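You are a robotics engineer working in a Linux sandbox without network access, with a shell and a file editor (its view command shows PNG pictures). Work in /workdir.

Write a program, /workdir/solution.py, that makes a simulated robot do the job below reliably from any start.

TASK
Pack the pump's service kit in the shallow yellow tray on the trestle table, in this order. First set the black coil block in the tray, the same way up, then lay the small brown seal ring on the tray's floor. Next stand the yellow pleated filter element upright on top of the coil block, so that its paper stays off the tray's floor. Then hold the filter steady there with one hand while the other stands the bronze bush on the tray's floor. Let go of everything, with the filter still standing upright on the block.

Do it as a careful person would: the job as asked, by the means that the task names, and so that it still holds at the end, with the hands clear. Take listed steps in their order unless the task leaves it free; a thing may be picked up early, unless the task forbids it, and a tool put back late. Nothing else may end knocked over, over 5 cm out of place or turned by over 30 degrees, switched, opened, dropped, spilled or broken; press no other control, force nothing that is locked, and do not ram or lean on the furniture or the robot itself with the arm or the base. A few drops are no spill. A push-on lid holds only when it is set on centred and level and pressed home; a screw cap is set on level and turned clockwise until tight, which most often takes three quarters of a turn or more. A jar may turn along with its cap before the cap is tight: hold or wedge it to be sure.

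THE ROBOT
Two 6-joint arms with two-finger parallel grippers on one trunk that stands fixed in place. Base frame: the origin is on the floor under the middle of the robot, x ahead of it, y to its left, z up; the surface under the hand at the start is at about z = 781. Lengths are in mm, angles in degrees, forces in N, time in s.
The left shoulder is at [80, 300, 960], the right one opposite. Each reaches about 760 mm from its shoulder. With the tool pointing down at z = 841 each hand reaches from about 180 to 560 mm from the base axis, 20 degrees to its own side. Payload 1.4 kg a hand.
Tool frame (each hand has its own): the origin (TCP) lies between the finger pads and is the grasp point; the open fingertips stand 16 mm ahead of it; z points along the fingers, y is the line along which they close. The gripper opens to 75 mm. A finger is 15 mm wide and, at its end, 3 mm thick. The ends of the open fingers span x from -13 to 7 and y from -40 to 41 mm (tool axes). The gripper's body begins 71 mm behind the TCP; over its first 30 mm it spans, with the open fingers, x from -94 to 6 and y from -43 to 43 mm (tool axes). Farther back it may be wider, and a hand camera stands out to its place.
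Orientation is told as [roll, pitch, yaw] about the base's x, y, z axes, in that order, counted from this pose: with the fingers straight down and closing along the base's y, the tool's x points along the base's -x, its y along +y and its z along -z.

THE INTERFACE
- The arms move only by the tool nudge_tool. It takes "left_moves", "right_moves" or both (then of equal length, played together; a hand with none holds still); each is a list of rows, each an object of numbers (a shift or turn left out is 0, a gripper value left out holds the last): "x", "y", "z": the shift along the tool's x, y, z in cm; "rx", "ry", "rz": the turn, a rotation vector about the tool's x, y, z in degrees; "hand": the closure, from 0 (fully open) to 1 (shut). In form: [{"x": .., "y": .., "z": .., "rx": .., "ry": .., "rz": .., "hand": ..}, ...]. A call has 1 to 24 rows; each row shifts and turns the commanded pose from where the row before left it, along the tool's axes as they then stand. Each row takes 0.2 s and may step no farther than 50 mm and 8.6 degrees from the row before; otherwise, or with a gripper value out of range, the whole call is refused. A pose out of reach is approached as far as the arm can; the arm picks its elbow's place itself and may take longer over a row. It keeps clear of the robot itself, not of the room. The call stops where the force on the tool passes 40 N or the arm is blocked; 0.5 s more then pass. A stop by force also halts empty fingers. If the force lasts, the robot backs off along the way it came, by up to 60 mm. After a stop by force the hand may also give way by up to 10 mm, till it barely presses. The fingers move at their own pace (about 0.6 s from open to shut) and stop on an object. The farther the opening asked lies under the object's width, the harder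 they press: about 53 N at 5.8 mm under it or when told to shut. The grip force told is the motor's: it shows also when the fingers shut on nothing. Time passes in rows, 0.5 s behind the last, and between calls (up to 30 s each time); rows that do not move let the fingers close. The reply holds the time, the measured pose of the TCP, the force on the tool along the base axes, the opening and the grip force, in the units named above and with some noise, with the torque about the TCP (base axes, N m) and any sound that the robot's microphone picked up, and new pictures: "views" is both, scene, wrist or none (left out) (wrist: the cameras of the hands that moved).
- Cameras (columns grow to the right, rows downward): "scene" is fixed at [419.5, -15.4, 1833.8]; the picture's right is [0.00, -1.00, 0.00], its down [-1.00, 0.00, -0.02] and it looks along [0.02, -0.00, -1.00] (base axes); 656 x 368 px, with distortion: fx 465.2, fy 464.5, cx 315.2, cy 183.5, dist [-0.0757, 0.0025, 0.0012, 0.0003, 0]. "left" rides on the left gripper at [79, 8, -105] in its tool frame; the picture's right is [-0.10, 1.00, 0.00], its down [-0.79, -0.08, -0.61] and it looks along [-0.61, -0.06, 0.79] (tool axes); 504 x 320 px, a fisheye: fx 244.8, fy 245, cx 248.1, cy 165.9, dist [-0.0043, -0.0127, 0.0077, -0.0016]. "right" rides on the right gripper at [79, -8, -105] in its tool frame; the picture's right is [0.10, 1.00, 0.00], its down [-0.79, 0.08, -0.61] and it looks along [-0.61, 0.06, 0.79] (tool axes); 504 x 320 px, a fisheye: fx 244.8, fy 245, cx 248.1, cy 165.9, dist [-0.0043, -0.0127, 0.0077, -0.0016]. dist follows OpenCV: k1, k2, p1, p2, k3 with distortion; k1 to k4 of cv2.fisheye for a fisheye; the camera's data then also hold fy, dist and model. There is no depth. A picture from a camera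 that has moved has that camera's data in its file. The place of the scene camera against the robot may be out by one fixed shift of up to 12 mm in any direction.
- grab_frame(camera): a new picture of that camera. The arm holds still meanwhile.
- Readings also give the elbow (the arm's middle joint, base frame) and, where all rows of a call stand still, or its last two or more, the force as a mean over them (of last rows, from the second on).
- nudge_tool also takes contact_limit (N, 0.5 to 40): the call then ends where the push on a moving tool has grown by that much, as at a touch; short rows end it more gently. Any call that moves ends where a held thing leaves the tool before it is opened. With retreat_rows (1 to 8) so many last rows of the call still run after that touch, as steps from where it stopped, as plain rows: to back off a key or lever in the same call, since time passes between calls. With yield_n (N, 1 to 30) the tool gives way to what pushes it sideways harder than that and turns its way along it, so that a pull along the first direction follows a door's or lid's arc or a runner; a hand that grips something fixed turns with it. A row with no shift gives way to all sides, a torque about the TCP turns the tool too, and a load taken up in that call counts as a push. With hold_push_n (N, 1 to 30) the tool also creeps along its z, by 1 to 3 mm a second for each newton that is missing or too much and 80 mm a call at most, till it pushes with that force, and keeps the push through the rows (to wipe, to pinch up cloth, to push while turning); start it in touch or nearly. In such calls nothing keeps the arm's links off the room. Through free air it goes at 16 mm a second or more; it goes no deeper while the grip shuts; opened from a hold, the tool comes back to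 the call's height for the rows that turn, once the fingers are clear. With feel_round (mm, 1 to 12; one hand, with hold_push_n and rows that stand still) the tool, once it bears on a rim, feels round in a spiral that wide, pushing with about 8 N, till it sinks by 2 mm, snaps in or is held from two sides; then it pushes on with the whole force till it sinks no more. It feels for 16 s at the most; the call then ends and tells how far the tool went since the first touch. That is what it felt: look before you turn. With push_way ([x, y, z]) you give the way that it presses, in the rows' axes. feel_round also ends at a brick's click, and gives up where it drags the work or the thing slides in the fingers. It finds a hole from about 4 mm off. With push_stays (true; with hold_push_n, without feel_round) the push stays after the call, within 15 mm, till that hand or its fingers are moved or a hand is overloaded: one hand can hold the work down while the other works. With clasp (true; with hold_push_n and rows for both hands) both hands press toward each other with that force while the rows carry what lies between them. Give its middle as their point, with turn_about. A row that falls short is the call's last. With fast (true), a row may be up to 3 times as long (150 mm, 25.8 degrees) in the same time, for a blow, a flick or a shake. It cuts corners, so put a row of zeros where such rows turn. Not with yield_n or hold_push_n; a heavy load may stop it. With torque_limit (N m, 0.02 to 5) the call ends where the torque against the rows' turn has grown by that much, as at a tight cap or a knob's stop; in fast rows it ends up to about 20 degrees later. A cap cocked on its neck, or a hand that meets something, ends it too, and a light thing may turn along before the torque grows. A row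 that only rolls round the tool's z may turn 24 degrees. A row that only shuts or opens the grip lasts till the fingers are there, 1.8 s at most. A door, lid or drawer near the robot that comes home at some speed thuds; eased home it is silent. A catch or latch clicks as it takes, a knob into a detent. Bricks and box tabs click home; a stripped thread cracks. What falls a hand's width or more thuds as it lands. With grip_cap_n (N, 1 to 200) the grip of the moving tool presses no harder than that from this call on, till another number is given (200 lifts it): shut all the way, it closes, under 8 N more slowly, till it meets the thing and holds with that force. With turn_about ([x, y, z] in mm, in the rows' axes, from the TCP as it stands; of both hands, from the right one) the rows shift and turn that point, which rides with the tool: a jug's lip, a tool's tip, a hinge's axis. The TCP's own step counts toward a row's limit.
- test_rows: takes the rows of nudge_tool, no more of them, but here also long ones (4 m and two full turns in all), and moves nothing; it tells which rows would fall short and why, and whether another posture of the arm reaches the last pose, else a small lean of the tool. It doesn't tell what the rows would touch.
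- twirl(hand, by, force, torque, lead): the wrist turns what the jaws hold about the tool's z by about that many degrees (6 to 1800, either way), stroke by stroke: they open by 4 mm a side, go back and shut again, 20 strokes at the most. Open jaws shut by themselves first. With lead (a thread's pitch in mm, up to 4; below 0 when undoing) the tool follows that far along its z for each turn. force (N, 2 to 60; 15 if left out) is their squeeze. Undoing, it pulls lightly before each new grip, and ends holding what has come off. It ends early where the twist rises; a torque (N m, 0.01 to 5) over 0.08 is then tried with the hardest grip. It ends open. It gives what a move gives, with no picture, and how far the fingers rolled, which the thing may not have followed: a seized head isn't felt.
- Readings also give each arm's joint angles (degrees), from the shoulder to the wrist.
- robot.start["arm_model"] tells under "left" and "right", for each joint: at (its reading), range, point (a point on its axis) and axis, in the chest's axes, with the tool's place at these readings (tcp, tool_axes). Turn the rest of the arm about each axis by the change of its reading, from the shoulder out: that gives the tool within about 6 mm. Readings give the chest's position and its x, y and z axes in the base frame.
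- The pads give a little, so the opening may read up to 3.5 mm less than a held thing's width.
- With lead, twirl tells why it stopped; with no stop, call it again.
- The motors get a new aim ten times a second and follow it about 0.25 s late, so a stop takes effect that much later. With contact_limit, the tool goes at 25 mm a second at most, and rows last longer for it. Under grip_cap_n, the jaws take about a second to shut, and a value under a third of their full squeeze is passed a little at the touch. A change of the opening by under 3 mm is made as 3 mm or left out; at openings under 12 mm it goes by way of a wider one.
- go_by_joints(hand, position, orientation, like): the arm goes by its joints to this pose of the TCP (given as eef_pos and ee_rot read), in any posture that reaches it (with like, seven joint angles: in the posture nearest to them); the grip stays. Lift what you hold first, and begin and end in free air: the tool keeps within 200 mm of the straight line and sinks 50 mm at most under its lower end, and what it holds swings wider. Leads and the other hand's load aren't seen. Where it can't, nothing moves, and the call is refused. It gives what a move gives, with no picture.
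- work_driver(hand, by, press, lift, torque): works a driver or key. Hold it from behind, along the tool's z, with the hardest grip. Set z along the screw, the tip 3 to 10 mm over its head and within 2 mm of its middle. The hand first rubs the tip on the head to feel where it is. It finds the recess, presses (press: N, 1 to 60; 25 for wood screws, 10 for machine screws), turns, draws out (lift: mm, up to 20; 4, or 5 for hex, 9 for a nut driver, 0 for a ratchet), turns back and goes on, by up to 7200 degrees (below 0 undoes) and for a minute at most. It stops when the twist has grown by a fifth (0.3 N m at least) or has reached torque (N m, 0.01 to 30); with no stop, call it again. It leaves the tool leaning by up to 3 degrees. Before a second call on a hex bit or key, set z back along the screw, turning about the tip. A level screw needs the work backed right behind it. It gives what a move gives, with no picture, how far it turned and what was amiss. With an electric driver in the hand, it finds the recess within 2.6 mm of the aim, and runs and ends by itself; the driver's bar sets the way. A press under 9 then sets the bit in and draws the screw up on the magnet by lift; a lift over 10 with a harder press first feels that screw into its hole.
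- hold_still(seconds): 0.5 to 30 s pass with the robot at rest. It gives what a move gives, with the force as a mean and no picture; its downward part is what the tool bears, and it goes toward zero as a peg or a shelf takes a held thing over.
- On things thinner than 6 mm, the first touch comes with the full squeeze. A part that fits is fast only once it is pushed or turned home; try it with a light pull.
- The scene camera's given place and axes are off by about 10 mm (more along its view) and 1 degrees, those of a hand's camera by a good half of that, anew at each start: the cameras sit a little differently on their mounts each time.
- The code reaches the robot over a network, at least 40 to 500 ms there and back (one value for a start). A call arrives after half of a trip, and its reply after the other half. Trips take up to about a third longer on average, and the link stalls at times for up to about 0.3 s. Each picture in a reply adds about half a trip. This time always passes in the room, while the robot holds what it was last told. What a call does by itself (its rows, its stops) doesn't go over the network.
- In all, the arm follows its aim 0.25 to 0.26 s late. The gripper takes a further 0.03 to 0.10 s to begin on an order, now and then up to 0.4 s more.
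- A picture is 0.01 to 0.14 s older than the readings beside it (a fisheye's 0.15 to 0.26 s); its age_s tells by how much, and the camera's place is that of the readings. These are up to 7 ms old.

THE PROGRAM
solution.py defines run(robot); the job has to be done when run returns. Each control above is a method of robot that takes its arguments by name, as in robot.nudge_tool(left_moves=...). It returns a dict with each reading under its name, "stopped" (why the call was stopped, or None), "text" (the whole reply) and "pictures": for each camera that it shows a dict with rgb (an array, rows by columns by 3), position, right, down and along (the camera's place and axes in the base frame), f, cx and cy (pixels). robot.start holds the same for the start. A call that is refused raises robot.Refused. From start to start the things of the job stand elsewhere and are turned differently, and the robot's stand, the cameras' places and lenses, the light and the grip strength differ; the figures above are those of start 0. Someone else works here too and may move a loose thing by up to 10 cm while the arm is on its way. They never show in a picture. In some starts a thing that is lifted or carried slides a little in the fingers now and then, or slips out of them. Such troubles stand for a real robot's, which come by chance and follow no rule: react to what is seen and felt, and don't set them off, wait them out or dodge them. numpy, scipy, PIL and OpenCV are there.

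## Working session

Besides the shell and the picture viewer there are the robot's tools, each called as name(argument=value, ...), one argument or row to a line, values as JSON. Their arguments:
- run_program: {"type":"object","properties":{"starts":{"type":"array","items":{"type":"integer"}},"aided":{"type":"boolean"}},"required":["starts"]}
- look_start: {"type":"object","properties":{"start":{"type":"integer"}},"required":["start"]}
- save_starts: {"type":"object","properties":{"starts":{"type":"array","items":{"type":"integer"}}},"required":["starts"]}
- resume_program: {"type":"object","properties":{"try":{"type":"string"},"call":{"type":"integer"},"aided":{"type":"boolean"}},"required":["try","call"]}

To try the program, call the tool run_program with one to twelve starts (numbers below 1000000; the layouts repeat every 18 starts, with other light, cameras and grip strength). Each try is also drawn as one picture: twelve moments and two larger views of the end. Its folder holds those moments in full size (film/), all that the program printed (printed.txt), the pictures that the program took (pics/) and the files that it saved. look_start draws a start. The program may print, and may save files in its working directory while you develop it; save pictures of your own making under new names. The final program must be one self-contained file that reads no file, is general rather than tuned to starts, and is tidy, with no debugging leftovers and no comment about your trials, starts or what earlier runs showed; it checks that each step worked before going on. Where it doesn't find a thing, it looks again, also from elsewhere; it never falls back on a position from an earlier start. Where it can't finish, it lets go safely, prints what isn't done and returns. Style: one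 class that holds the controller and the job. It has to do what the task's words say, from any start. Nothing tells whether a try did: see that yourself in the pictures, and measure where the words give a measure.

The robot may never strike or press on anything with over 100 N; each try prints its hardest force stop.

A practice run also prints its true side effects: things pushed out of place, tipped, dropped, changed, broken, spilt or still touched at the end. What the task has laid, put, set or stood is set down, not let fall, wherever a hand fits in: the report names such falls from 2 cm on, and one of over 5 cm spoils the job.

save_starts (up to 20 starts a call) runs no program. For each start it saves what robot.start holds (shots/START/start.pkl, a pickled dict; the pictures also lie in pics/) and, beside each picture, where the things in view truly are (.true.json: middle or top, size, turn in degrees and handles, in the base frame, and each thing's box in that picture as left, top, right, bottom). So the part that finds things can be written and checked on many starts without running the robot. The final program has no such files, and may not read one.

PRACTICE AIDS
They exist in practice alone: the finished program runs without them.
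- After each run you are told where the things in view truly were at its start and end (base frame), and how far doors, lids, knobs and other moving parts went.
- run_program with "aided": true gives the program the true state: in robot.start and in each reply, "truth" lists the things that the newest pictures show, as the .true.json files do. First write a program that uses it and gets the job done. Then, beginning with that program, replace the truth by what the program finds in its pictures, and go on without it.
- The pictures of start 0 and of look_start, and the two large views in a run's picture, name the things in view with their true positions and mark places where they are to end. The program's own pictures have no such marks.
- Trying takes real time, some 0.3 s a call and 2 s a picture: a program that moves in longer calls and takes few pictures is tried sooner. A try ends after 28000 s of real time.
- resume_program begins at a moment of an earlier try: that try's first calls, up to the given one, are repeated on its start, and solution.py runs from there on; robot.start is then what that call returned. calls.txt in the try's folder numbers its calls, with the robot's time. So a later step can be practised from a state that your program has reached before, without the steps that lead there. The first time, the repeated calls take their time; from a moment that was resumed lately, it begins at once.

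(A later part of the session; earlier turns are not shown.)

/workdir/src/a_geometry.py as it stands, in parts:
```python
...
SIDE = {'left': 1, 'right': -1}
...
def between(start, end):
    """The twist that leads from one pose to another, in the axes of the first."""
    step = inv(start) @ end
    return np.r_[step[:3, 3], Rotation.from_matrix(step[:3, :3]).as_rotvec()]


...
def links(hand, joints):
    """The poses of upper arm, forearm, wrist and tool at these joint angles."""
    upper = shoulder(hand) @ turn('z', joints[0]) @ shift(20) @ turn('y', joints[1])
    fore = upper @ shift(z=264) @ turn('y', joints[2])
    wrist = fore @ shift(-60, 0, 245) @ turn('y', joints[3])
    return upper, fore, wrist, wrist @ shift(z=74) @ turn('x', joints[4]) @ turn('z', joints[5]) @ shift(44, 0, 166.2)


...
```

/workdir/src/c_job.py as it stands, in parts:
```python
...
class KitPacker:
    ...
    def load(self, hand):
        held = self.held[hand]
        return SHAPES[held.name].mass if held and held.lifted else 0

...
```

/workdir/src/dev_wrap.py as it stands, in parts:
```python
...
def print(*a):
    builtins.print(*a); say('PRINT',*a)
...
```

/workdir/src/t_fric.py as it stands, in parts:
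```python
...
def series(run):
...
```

View /workdir/m0.png

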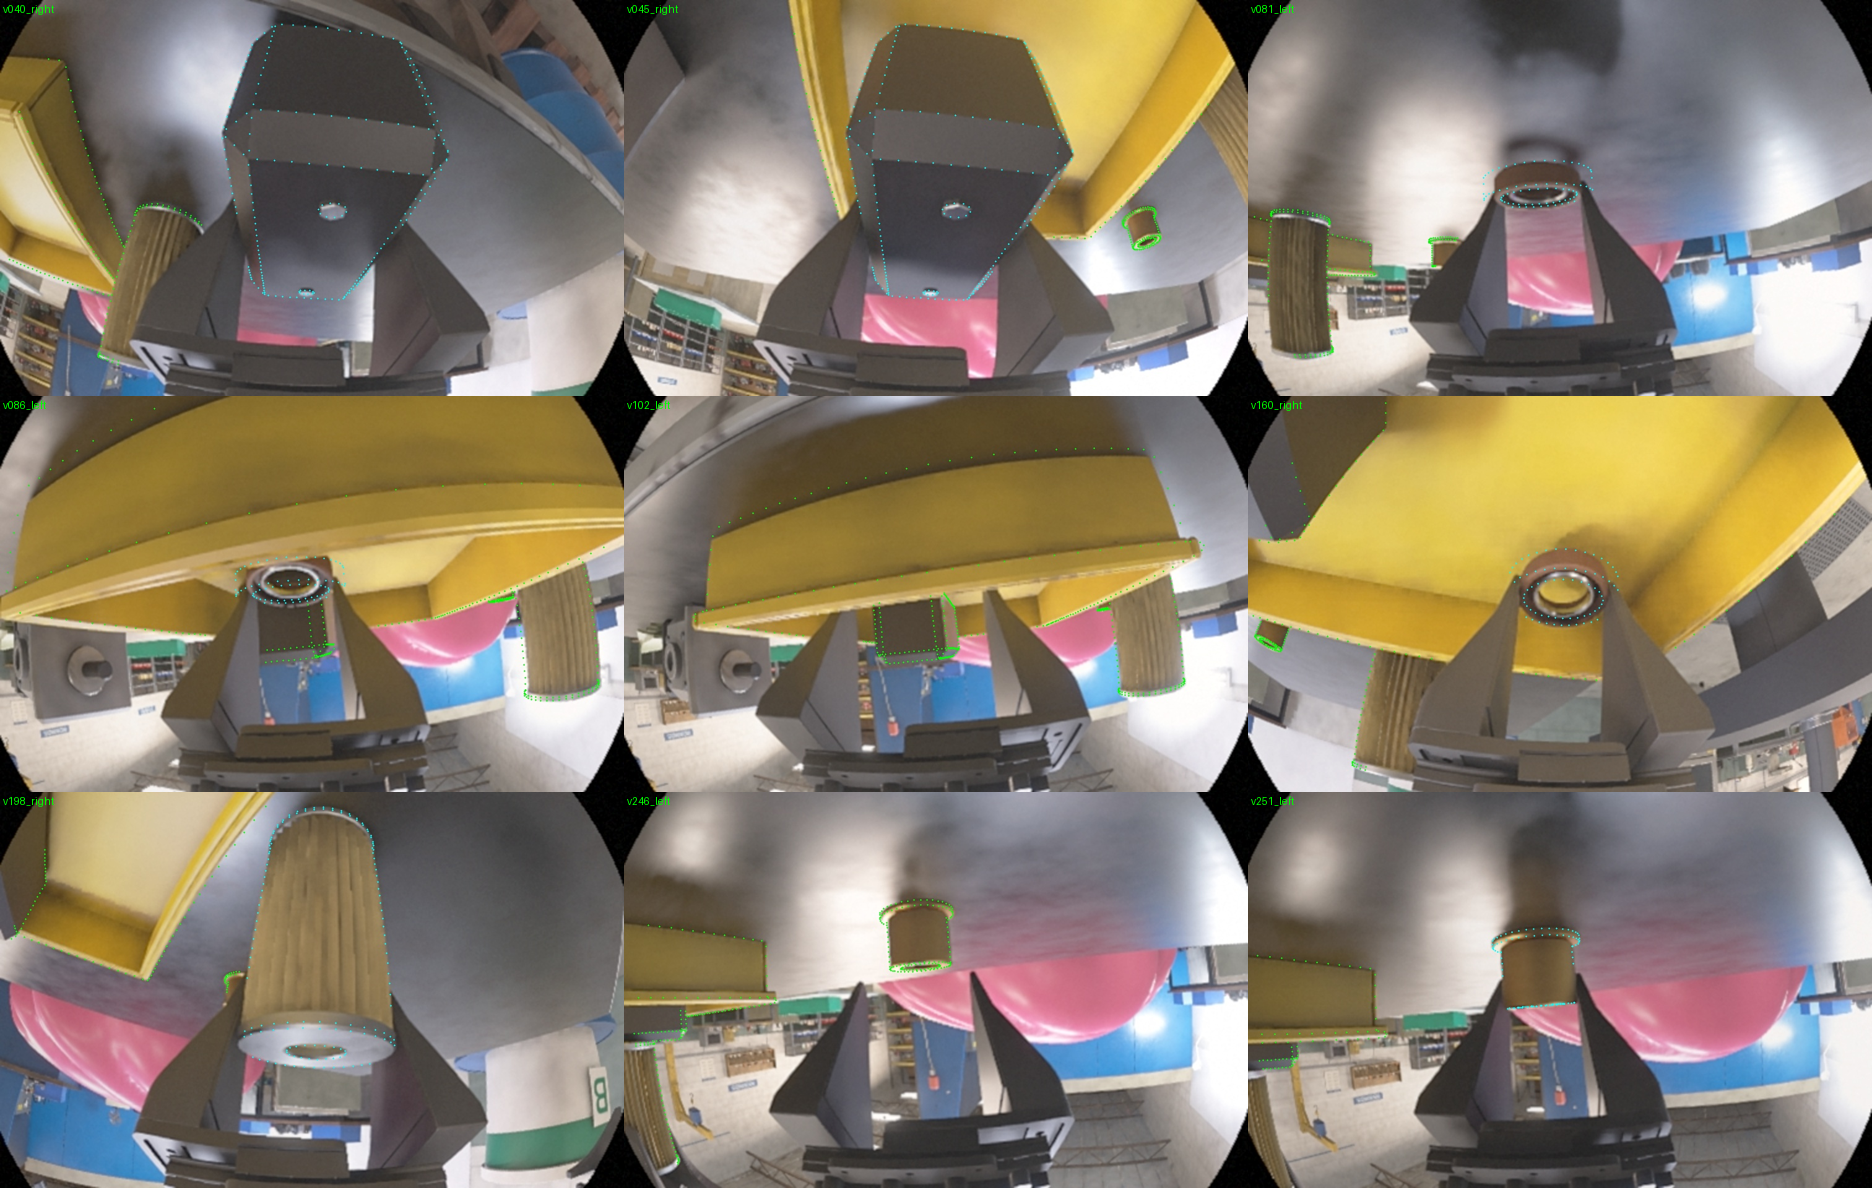

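```bash
cd /workdir/src; export OMP_NUM_THREADS=1 PYTHONPATH=$PYTHONPATH:.; grep -o 'STOP.*' ../runs/005_start7/out.txt | cut -c1-500; python - <<'E'
import pickle,collections,re,glob
c=collections.Counter()
for f in glob.glob('../runs/*/log.pkl'):
    for t,kw,r in pickle.load(open(f,'rb')):
        if isinstance(r,dict):
            for l in r['text'].split('\n'):
                c[re.sub(r'[-\d.]+','#',l)[:200]]+=1
for k,v in c.items(): print(v,k)
E
python t_fric.py ../runs/005_start7 190 252 | cut -c1-130
```

```text
STOP stopped in row 4 (left hand): the held thing left the tool; the commanded pose is now the measured one TEXT ["left joints allow a turn about the tool's z of: [120.0, -110.0]", 'stopped in row 4 (left hand): the held thing left the tool; the commanded pose is now the measured one']
425 time: #
425 left_eef_pos: [#, #, #]
425 left_ee_rot: [#, #, #]
425 left_force: [#, #, #]
425 left_ft_torque: [#, #, #]
425 left_opening: #
425 left_finger_force: #
425 left_joint angles: [#, #, #, #, #, #, #]
425 left_elbow: [#, #, #]
425 right_eef_pos: [#, #, #]
425 right_ee_rot: [#, #, #]
425 right_force: [#, #, #]
425 right_ft_torque: [#, #, #]
425 right_opening: #
425 right_finger_force: #
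425 right_joint angles: [#, #, #, #, #, #, #]
425 right_elbow: [#, #, #]
425 chest position: [#, #, #]
425 chest axes: [[#, #, #], [#, #, #], [#, #, #]]
412 left_mean force: [#, #, #]
412 right_mean force: [#, #, #]
215 left joints allow a turn about the tool's z of: [#, #]
245 right joints allow a turn about the tool's z of: [#, #]
59 taken
1 stopped in row # (left hand): the held thing left the tool; the commanded pose is now the measured one
2 right hand out of reach, approached as far as the arm can: row # (row #: joint # at its end (# is at the shoulder); short by # mm and # degrees)
2 left hand out of reach, approached as far as the arm can: row # (row #: joint # at its end (# is at the shoulder); short by # mm and # degrees)
190 r cmd-meas [ 0.03 -0.16  0.02 -0.06 -0.05 -0.06] moved [ 0.   0.1 -0.3  0.1  0.1  0.1] [0.  0.5 1.4] tau [9.  4.8 0.7]
191 r cmd-meas [ 0.02  0.47 -0.17 -0.64 -0.13 -0.19] moved [ 0.   4.8 -2.3 -2.7  0.   0. ] [ 2.   1.8 -2.3] tau [9.4 4.8 0.7]
192 r cmd-meas [ 0.04  0.44  0.06 -0.66 -0.09 -0.27] moved [-0.   0.7 -0.4 -0.5 -0.1 -0. ] [ 1.1  1.3 -3.3] tau [9.5 4.8 0.7]
193 r cmd-meas [ 0.09  0.36  0.35 -0.73  0.06  0.01] moved [-0.   0.  -0.   0.  -0.1 -0.4] [ 0.1  0.9 -4.2] tau [9.5 4.8 0.7]
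194 r cmd-meas [ 0.08  0.38  0.28 -0.23  0.07  0.25] moved [ 0.1 -0.1  0.4 -0.6  0.1  0. ] [-1.3  0.  -4.7] tau [9.5 4.8 0.7]
195 r cmd-meas [0.11 0.37 0.26 0.17 0.15 0.08] moved [-0.   0.  -0.1  0.1 -0.1  0.4] [-2.6 -0.9 -5.1] tau [9.5 4.8 0.7]
196 r cmd-meas [ 0.02  0.34  0.25 -0.28 -0.03  0.08] moved [0.1 0.  0.  0.5 0.2 0. ] [-0.8 -0.1 -4. ] tau [9.5 4.8 0.7]
197 r cmd-meas [ 0.09 -0.73 -0.11 -0.15  0.14  0.12] moved [-0.1 -0.1 -3.4  4.8 -0.2 -0.1] [1.4 1.5 7.3] tau [9.5 4.8 0.6]
199 r cmd-meas [ 0.21  0.33 -0.98  0.16  0.3   0.17] moved [ -0.1  -0.3 -21.9  21.7  -0.   -0.1] [1.4 2.3 2.5] tau [9.4 4.7 0.6]
200 r cmd-meas [ 0.14 -1.46  0.14 -0.72 -0.14  0.17] moved [-23.3  -1.6   5.7  -2.    0.5  -0. ] [ 1.8  2.1 12.8] tau [9.3 4.8 0.6
201 r cmd-meas [ 0.03 -1.82  0.49 -1.21 -0.26  0.06] moved [-0.1 -1.   0.2 -0.1 -0.4  0. ] [ 2.4  1.5 14.7] tau [9.2 4.8 0.6]
204 r cmd-meas [-0.07 -2.09  1.29 -1.77 -0.35 -0.09] moved [-0.  -0.7  1.7 -1.6  0.  -0. ] [ 2.   0.7 13.2] tau [9.2 4.8 0.6]
205 r cmd-meas [-0.14 -2.19  1.44 -2.05 -0.45 -0.3 ] moved [-0.  -0.5  4.2 -3.5  0.   0.1] [ 2.8  0.3 13.5] tau [9.2 4.8 0.6]
206 r cmd-meas [ 0.02 -1.77  1.3  -1.87 -0.02 -0.03] moved [-0.2 -0.7  2.7 -2.7 -0.5 -0.5] [ 2.6  0.7 10.4] tau [9.1 4.8 0.6]
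207 r cmd-meas [ 0.   -1.5   1.43 -2.06 -0.03 -0.05] moved [ 0.  -0.3  0.6 -0.5  0.   0. ] [2.9 0.6 7.6] tau [9.1 4.8 0.6]
208 r cmd-meas [ 0.05 -1.16  0.86 -0.93  0.02 -0.08] moved [-0.  -0.3  0.6 -1.1 -0.1  0. ] [0.5 0.4 6.3] tau [9.1 4.9 0.7]
209 r cmd-meas [-0.01 -1.21  0.06  0.09 -0.01 -0.13] moved [-0.1 -7.9 -0.4  8.2 -0.  -0.1] [-1.6 -0.5  9.3] tau [8.2 4.8 0.7]
211 r cmd-meas [ 0.06  0.02  0.62 -0.33  0.16 -0.21] moved [ 0.1  0.2 -7.4  5.8  0.3 -0. ] [-0.3 -0.1 -3.3] tau [8.1 4.7 0.7]
212 r cmd-meas [-0.29 -0.66  0.76  0.14 -0.03 -0.63] moved [-32.8 -26.4  33.6  15.4 -10.4 -49.2] [-4.  -0.2 -0.4] tau [4.7 4.3 0.2
213 r cmd-meas [ 0.26  0.09  0.5  -0.23  0.25  0.08] moved [ 3.4  3.2  8.2 -5.4  7.3  2.3] [-0.9  0.9 -2.5] tau [5.  4.3 0.1]
215 r cmd-meas [ 0.21  0.37 -0.27  0.18  0.19  0.05] moved [ 0.1  0.4 -8.7  8.5  0.   0.1] [ 0.7  0.3 -0.5] tau [5.  4.2 0.1]
216 r cmd-meas [ 0.25  1.2  -1.37  0.12 -0.28  0.07] moved [ 24.2  27.1 -35.4 -13.3 -13.   15.3] [ 4.   3.3 -2.2] tau [8.4 4.6 0.5
217 r cmd-meas [ 0.28  0.02  1.11 -0.96 -0.02  0.19] moved [ 0.1  0.4  3.7 -4.7 -0.6  0. ] [-0.1  2.5 -5.1] tau [8.6 4.7 0.6]
218 r cmd-meas [ 0.24 -0.95  0.82 -0.62  0.13  0.24] moved [ 0.1 -0.1  2.6 -1.4  0.1  0.1] [-1.1  1.7  3.8] tau [8.6 4.7 0.5]
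219 r cmd-meas [ 0.2  -1.21  0.59 -0.5   0.18  0.21] moved [-0.  -0.7  0.   0.2  0.1  0.1] [-1.   1.2  6.9] tau [8.5 4.7 0.5]
220 r cmd-meas [ 0.23 -1.08  0.53 -0.55  0.38  0.3 ] moved [-0.1 -0.4 -0.2  0.2 -0.1 -0.1] [-0.5  0.9  6.2] tau [8.4 4.7 0.5]
222 r cmd-meas [ 0.33  0.65  0.46 -0.41  0.32  0.23] moved [ 1.3  1.1  2.6 -5.9  0.9  1.5] [-0.2  2.  -7.6] tau [8.6 4.8 0.6]
223 r cmd-meas [ 0.31  0.39  0.57 -0.35  0.18  0.11] moved [ 0.1  1.9 -0.1  0.   0.1  0.1] [-1.1  2.1 -6. ] tau [8.8 4.7 0.6]
224 r cmd-meas [ 0.3   0.15  0.64 -0.28  0.06 -0.  ] moved [-0. -0.  0. -0. -0. -0.] [-1.6  2.3 -4.5] tau [8.8 4.7 0.6]
225 r cmd-meas [ 0.18 -0.14  0.82 -0.29 -0.03 -0.04] moved [ 0.1  0.1 -0.1  0.1 -0.  -0.1] [-2.1  1.4 -3.1] tau [8.8 4.7 0.6]
226 r cmd-meas [ 0.08 -0.42  0.99 -0.3  -0.11 -0.05] moved [-0. -0.  0.  0. -0. -0.] [-2.6  0.7 -1.6] tau [8.8 4.7 0.6]
228 r cmd-meas [ 0.41  0.26  1.19 -1.01  0.31  0.38] moved [ 0.9  2.5  1.2 -4.4  0.1  0.8] [-1.4  2.8 -7.9] tau [9.1 4.8 0.6]
229 r cmd-meas [ 0.39  0.34  0.73 -0.46  0.4   0.17] moved [ 0.3  0.6  0.6 -1.2  0.3  0.6] [-1.8  2.2 -6.7] tau [9.2 4.8 0.6]
230 r cmd-meas [ 0.37  0.4   0.3   0.08  0.49 -0.03] moved [0. 0. 0. 0. 0. 0.] [-2.   1.6 -5.4] tau [9.2 4.8 0.6]
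231 r cmd-meas [ 0.25  0.42 -0.05  0.24  0.12 -0.24] moved [ 0.1  0.  -0.1  0.4  0.5  0. ] [-1.2  1.6 -3.6] tau [9.2 4.8 0.6]
232 r cmd-meas [ 0.23  0.38 -0.18  0.21 -0.02 -0.1 ] moved [-0.1  0.1 -0.2  0.2 -0.2 -0.3] [-0.7  1.9 -2.5] tau [9.2 4.8 0.6]
233 r cmd-meas [ 0.17  0.04  0.53 -0.1   0.09  0.01] moved [ 0.1  0.3 -0.7  0.3 -0.1 -0.1] [-2.   1.  -3.2] tau [9.2 4.8 0.6]
234 l cmd-meas [-0.05 -0.23  0.31 -0.25 -0.19 -0.28] moved [ 0.1 -0.4  0.3  0.2 -0.2  0.2] [-0.5  0.  -0.2] tau [4.9 4.3 0.1]
235 l cmd-meas [ 0.07  1.12 -0.85 -0.41 -0.03 -0.12] moved [-41.9  34.6 -36.5 -45.5  -4.5 -47.5] [ 4.4 -0.9 -4.1] tau [9.7 5.2 1. 
236 l cmd-meas [ 0.08  1.01  0.08 -0.3   0.17 -0.29] moved [ -0.1   6.7  14.9 -22.7  -0.   -0. ] [ -0.9   0.6 -10.1] tau [10.  5. 
237 l cmd-meas [ 0.05  0.65 -0.26  0.38  0.29 -0.19] moved [ 0.1  0.   1.8 -0.8  0.1 -0.3] [-1.2 -0.1 -5.8] tau [10.   4.9  1. ]
238 l cmd-meas [ 0.04  0.35 -0.62  0.71  0.33 -0.1 ] moved [-0.  -0.1  0.   0.3  0.1  0. ] [-0.1 -0.6 -1.2] tau [10.   4.9  1. ]
239 l cmd-meas [-0.    0.05 -0.48  0.05  0.23 -0.11] moved [ 0.   0.  -0.5  1.   0.1  0.1] [ 1.7 -1.5  2.7] tau [10.   4.9  1. ]
240 l cmd-meas [ 0.07 -0.26 -0.12 -0.54  0.25 -0.08] moved [-0.1 -0.  -0.2 -0.1 -0.1 -0. ] [ 2.5 -1.1  5. ] tau [10.   4.9  1. ]
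242 l cmd-meas [ 0.1  -0.6   0.03 -0.22  0.26  0.01] moved [ 0.1 -0.1  0.3 -1.   0.   0. ] [ 1.5 -0.3  6.6] tau [10.   4.9  1. ]
243 l cmd-meas [ 0.03 -0.8   0.09  0.07  0.1   0.05] moved [ 0.1 -0.1  0.1  0.   0.2  0.1] [ 0.6 -0.1  7.4] tau [10.   4.9  1. ]
244 l cmd-meas [ 0.04  1.21 -1.45  0.91  0.04  0.16] moved [-0.1  5.9 -8.2  1.  -0.1 -0.1] [ 1.7 -0.2 -5.3] tau [10.5  5.   1. ]
245 l cmd-meas [ 0.07  1.01 -1.08  0.71  0.04  0.27] moved [-0.   2.2 -2.   1.1 -0.1  0. ] [ 1.   0.5 -5.4] tau [10.6  5.   1. ]
247 l cmd-meas [ 0.09  1.15 -1.13  0.71  0.05  0.38] moved [  0.    9.  -12.3   3.2   0.    0. ] [ 0.4  1.1 -6.9] tau [11.3  5.   
248 l cmd-meas [ 0.13  0.89 -0.46  0.12  0.1   0.08] moved [-0.   0.3 -0.5  0.5 -0.   0.4] [-0.   1.3 -7. ] tau [11.3  5.   1. ]
249 l cmd-meas [ 0.16  0.93 -0.53  0.36  0.12  0.14] moved [-0.  -0.   0.1 -0.2 -0.  -0.1] [-0.4  1.8 -7.6] tau [11.3  5.1  1. ]
250 l cmd-meas [ 0.12 -0.9  -0.73  0.    0.08  0.12] moved [ 0.  -0.2 -1.7  4.3  0.   0. ] [ 5.3 -0.8 15.2] tau [11.3  5.1  1. ]
252 l cmd-meas [0. 0. 0. 0. 0. 0.] moved [-0.  -7.9 -3.  10.7  0.1 -0.1] [0. 0. 0.] tau [11.   5.2  1. ]
```

```bash
cd /workdir/src; export OMP_NUM_THREADS=1; cat > t_x.py <<'E'
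from t_fric import *
def jac(h,q):
    T=links(h,q)[-1]; J=[]
    for j in range(6):
        d=np.zeros(6); d[j]=0.01; t=between(T,links(h,q+d)[-1])/np.radians(.01); J.append(np.r_[T[:3,:3]@t[:3]/1000,T[:3,:3]@t[3:]])
    return np.array(J)
S=[o for o in series(sys.argv[1]) if o.n<252]
for h in SIDE:
    s=[o for o in S if o.h==h]
    tau=np.array([jac(h,o.q)@np.r_[o.r[h+'_force'],o.r[h+'_ft_torque']] for o in s]); e=np.array([o.e for o in s])
    for j in range(6):
        k=np.polyfit(tau[:,j],e[:,j],1); res=e[:,j]-np.polyval(k,tau[:,j]); print(h,j,'kp %.1f'%(-57.3/k[0]),'off %.2f'%k[1],'res %.2f'%res.std(),'e std %.2f'%e[:,j].std())
for o in S:
    if 38<=o.n<58 or 196<=o.n<212: print(o.n,o.e,-np.degrees(jac(o.h,o.q)@np.r_[o.r[o.h+'_force'],o.r[o.h+'_ft_torque']]/[80,80,80,10,10,10]))
E
python t_x.py ../runs/005_start7
```

```text
left 0 kp 499.7 off 0.05 res 0.12 e std 0.13
left 1 kp 114.6 off 0.39 res 0.83 e std 1.01
left 2 kp 241.8 off -0.47 res 0.45 e std 0.55
left 3 kp 395.5 off 0.00 res 0.89 e std 0.90
left 4 kp -2203.5 off -0.01 res 0.36 e std 0.36
left 5 kp 331.0 off -0.04 res 0.18 e std 0.18
right 0 kp 289.1 off 0.09 res 0.18 e std 0.18
right 1 kp 104.4 off -0.11 res 0.81 e std 1.08
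right 2 kp 125.9 off 0.21 res 0.48 e std 0.75
right 3 kp -222.5 off -0.52 res 1.12 e std 1.15
right 4 kp 124.5 off 0.06 res 0.29 e std 0.29
right 5 kp 58.6 off 0.04 res 0.23 e std 0.24
38 [-0.16  0.71  0.29 -0.23 -0.06  0.07] [-0.22  1.09  1.04  3.55  0.11 -0.39]
39 [-0.14 -1.01 -1.88  2.78 -0.05  0.11] [ 0.2  -2.75 -2.68 -8.78 -0.95  1.2 ]
41 [-0.06 -3.45 -2.1   0.76  0.31  0.17] [ -0.03  -4.75  -3.35 -11.95   0.07   1.05]
42 [ 0.02 -4.96 -2.39 -1.02 -0.8  -0.11] [ 0.12 -2.45  0.06 14.55 -0.89 -0.51]
43 [ 0.23 -3.61 -1.65 -3.48  0.18 -0.1 ] [ 0.08 -3.2  -1.87 -1.77 -0.18 -0.14]
46 [ 0.21 -3.03 -2.27 -2.82  0.51 -0.18] [-0.27 -3.47 -1.94 -1.46  0.86 -0.04]
47 [ 0.13 -3.03 -2.42 -2.26  0.41 -0.13] [-0.18 -3.55 -2.29 -3.92  0.6   0.03]
48 [ 0.06 -3.02 -1.87 -2.85  0.09 -0.11] [ 0.11 -2.32 -0.99  0.88 -0.48  0.15]
49 [ 0.05 -3.14 -1.12 -3.51 -0.14 -0.13] [-0.14 -2.94 -1.9  -4.14  0.15  0.18]
50 [-0.05 -3.28 -0.34 -4.19 -0.45 -0.13] [ 0.22 -1.69 -0.41  2.47 -0.81  0.05]
51 [-0.01 -2.77 -0.72 -3.9  -0.45  0.21] [-0.15 -1.68 -0.34  2.86 -0.14 -0.11]
52 [-0.04 -2.31 -1.11 -3.58 -0.63  0.3 ] [-0.11 -2.24 -1.53 -4.27 -0.22  0.44]
53 [ 0.01 -1.27 -0.68 -4.75 -0.67  0.45] [-0.27 -1.52 -1.24 -5.87  0.01  0.38]
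54 [-0.01 -0.99 -0.59 -5.01 -0.66  0.53] [-0.13 -0.69 -0.57 -3.78 -0.45  0.27]
55 [-0.01 -0.92 -0.37 -5.2  -0.68  0.54] [ 0.23 -0.74 -0.54 -3.22 -1.32  0.47]
56 [ 0.03 -0.77 -0.43 -0.49 -0.35  0.53] [ 0.02 -0.39  0.13  2.4  -0.4   0.17]
57 [ 0.13 -1.37  0.35 -0.01 -0.23  0.22] [ 0.26 -0.03  0.46  3.99 -0.98  0.09]
196 [ 0.02  0.34  0.25 -0.28 -0.03  0.08] [ 0.02  0.14 -0.2  -1.98 -0.09 -0.24]
197 [ 0.09 -0.73 -0.11 -0.15  0.14  0.12] [ 0.13 -0.05 -0.24 -1.4  -0.24  0.02]
199 [ 0.21  0.33 -0.98  0.16  0.3   0.17] [ 0.   -1.01 -1.42 -8.7  -0.14  0.06]
200 [ 0.14 -1.46  0.14 -0.72 -0.14  0.17] [ 0.24  0.19  1.14  9.67 -0.98  0.47]
201 [ 0.03 -1.82  0.49 -1.21 -0.26  0.06] [-0.18 -0.76  0.07  4.38  0.33  0.07]
204 [-0.07 -2.09  1.29 -1.77 -0.35 -0.09] [-0.16 -0.34  0.4   5.26  0.41 -0.22]
205 [-0.14 -2.19  1.44 -2.05 -0.45 -0.3 ] [-0.15  0.36  1.36 10.25  0.42 -0.25]
206 [ 0.02 -1.77  1.3  -1.87 -0.02 -0.03] [ 0.31  0.16  1.05  8.1  -0.86  0.06]
207 [ 0.   -1.5   1.43 -2.06 -0.03 -0.05] [-0.14  0.49  1.36  9.05  0.07 -0.25]
208 [ 0.05 -1.16  0.86 -0.93  0.02 -0.08] [-0.16  0.36  1.05  7.12  0.41 -0.28]
209 [-0.01 -1.21  0.06  0.09 -0.01 -0.13] [ 0.1  -0.78 -0.51 -0.61 -0.51  0.06]
211 [ 0.06  0.02  0.62 -0.33  0.16 -0.21] [-0.16 -0.82 -1.4  -8.71  0.48 -0.14]
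```

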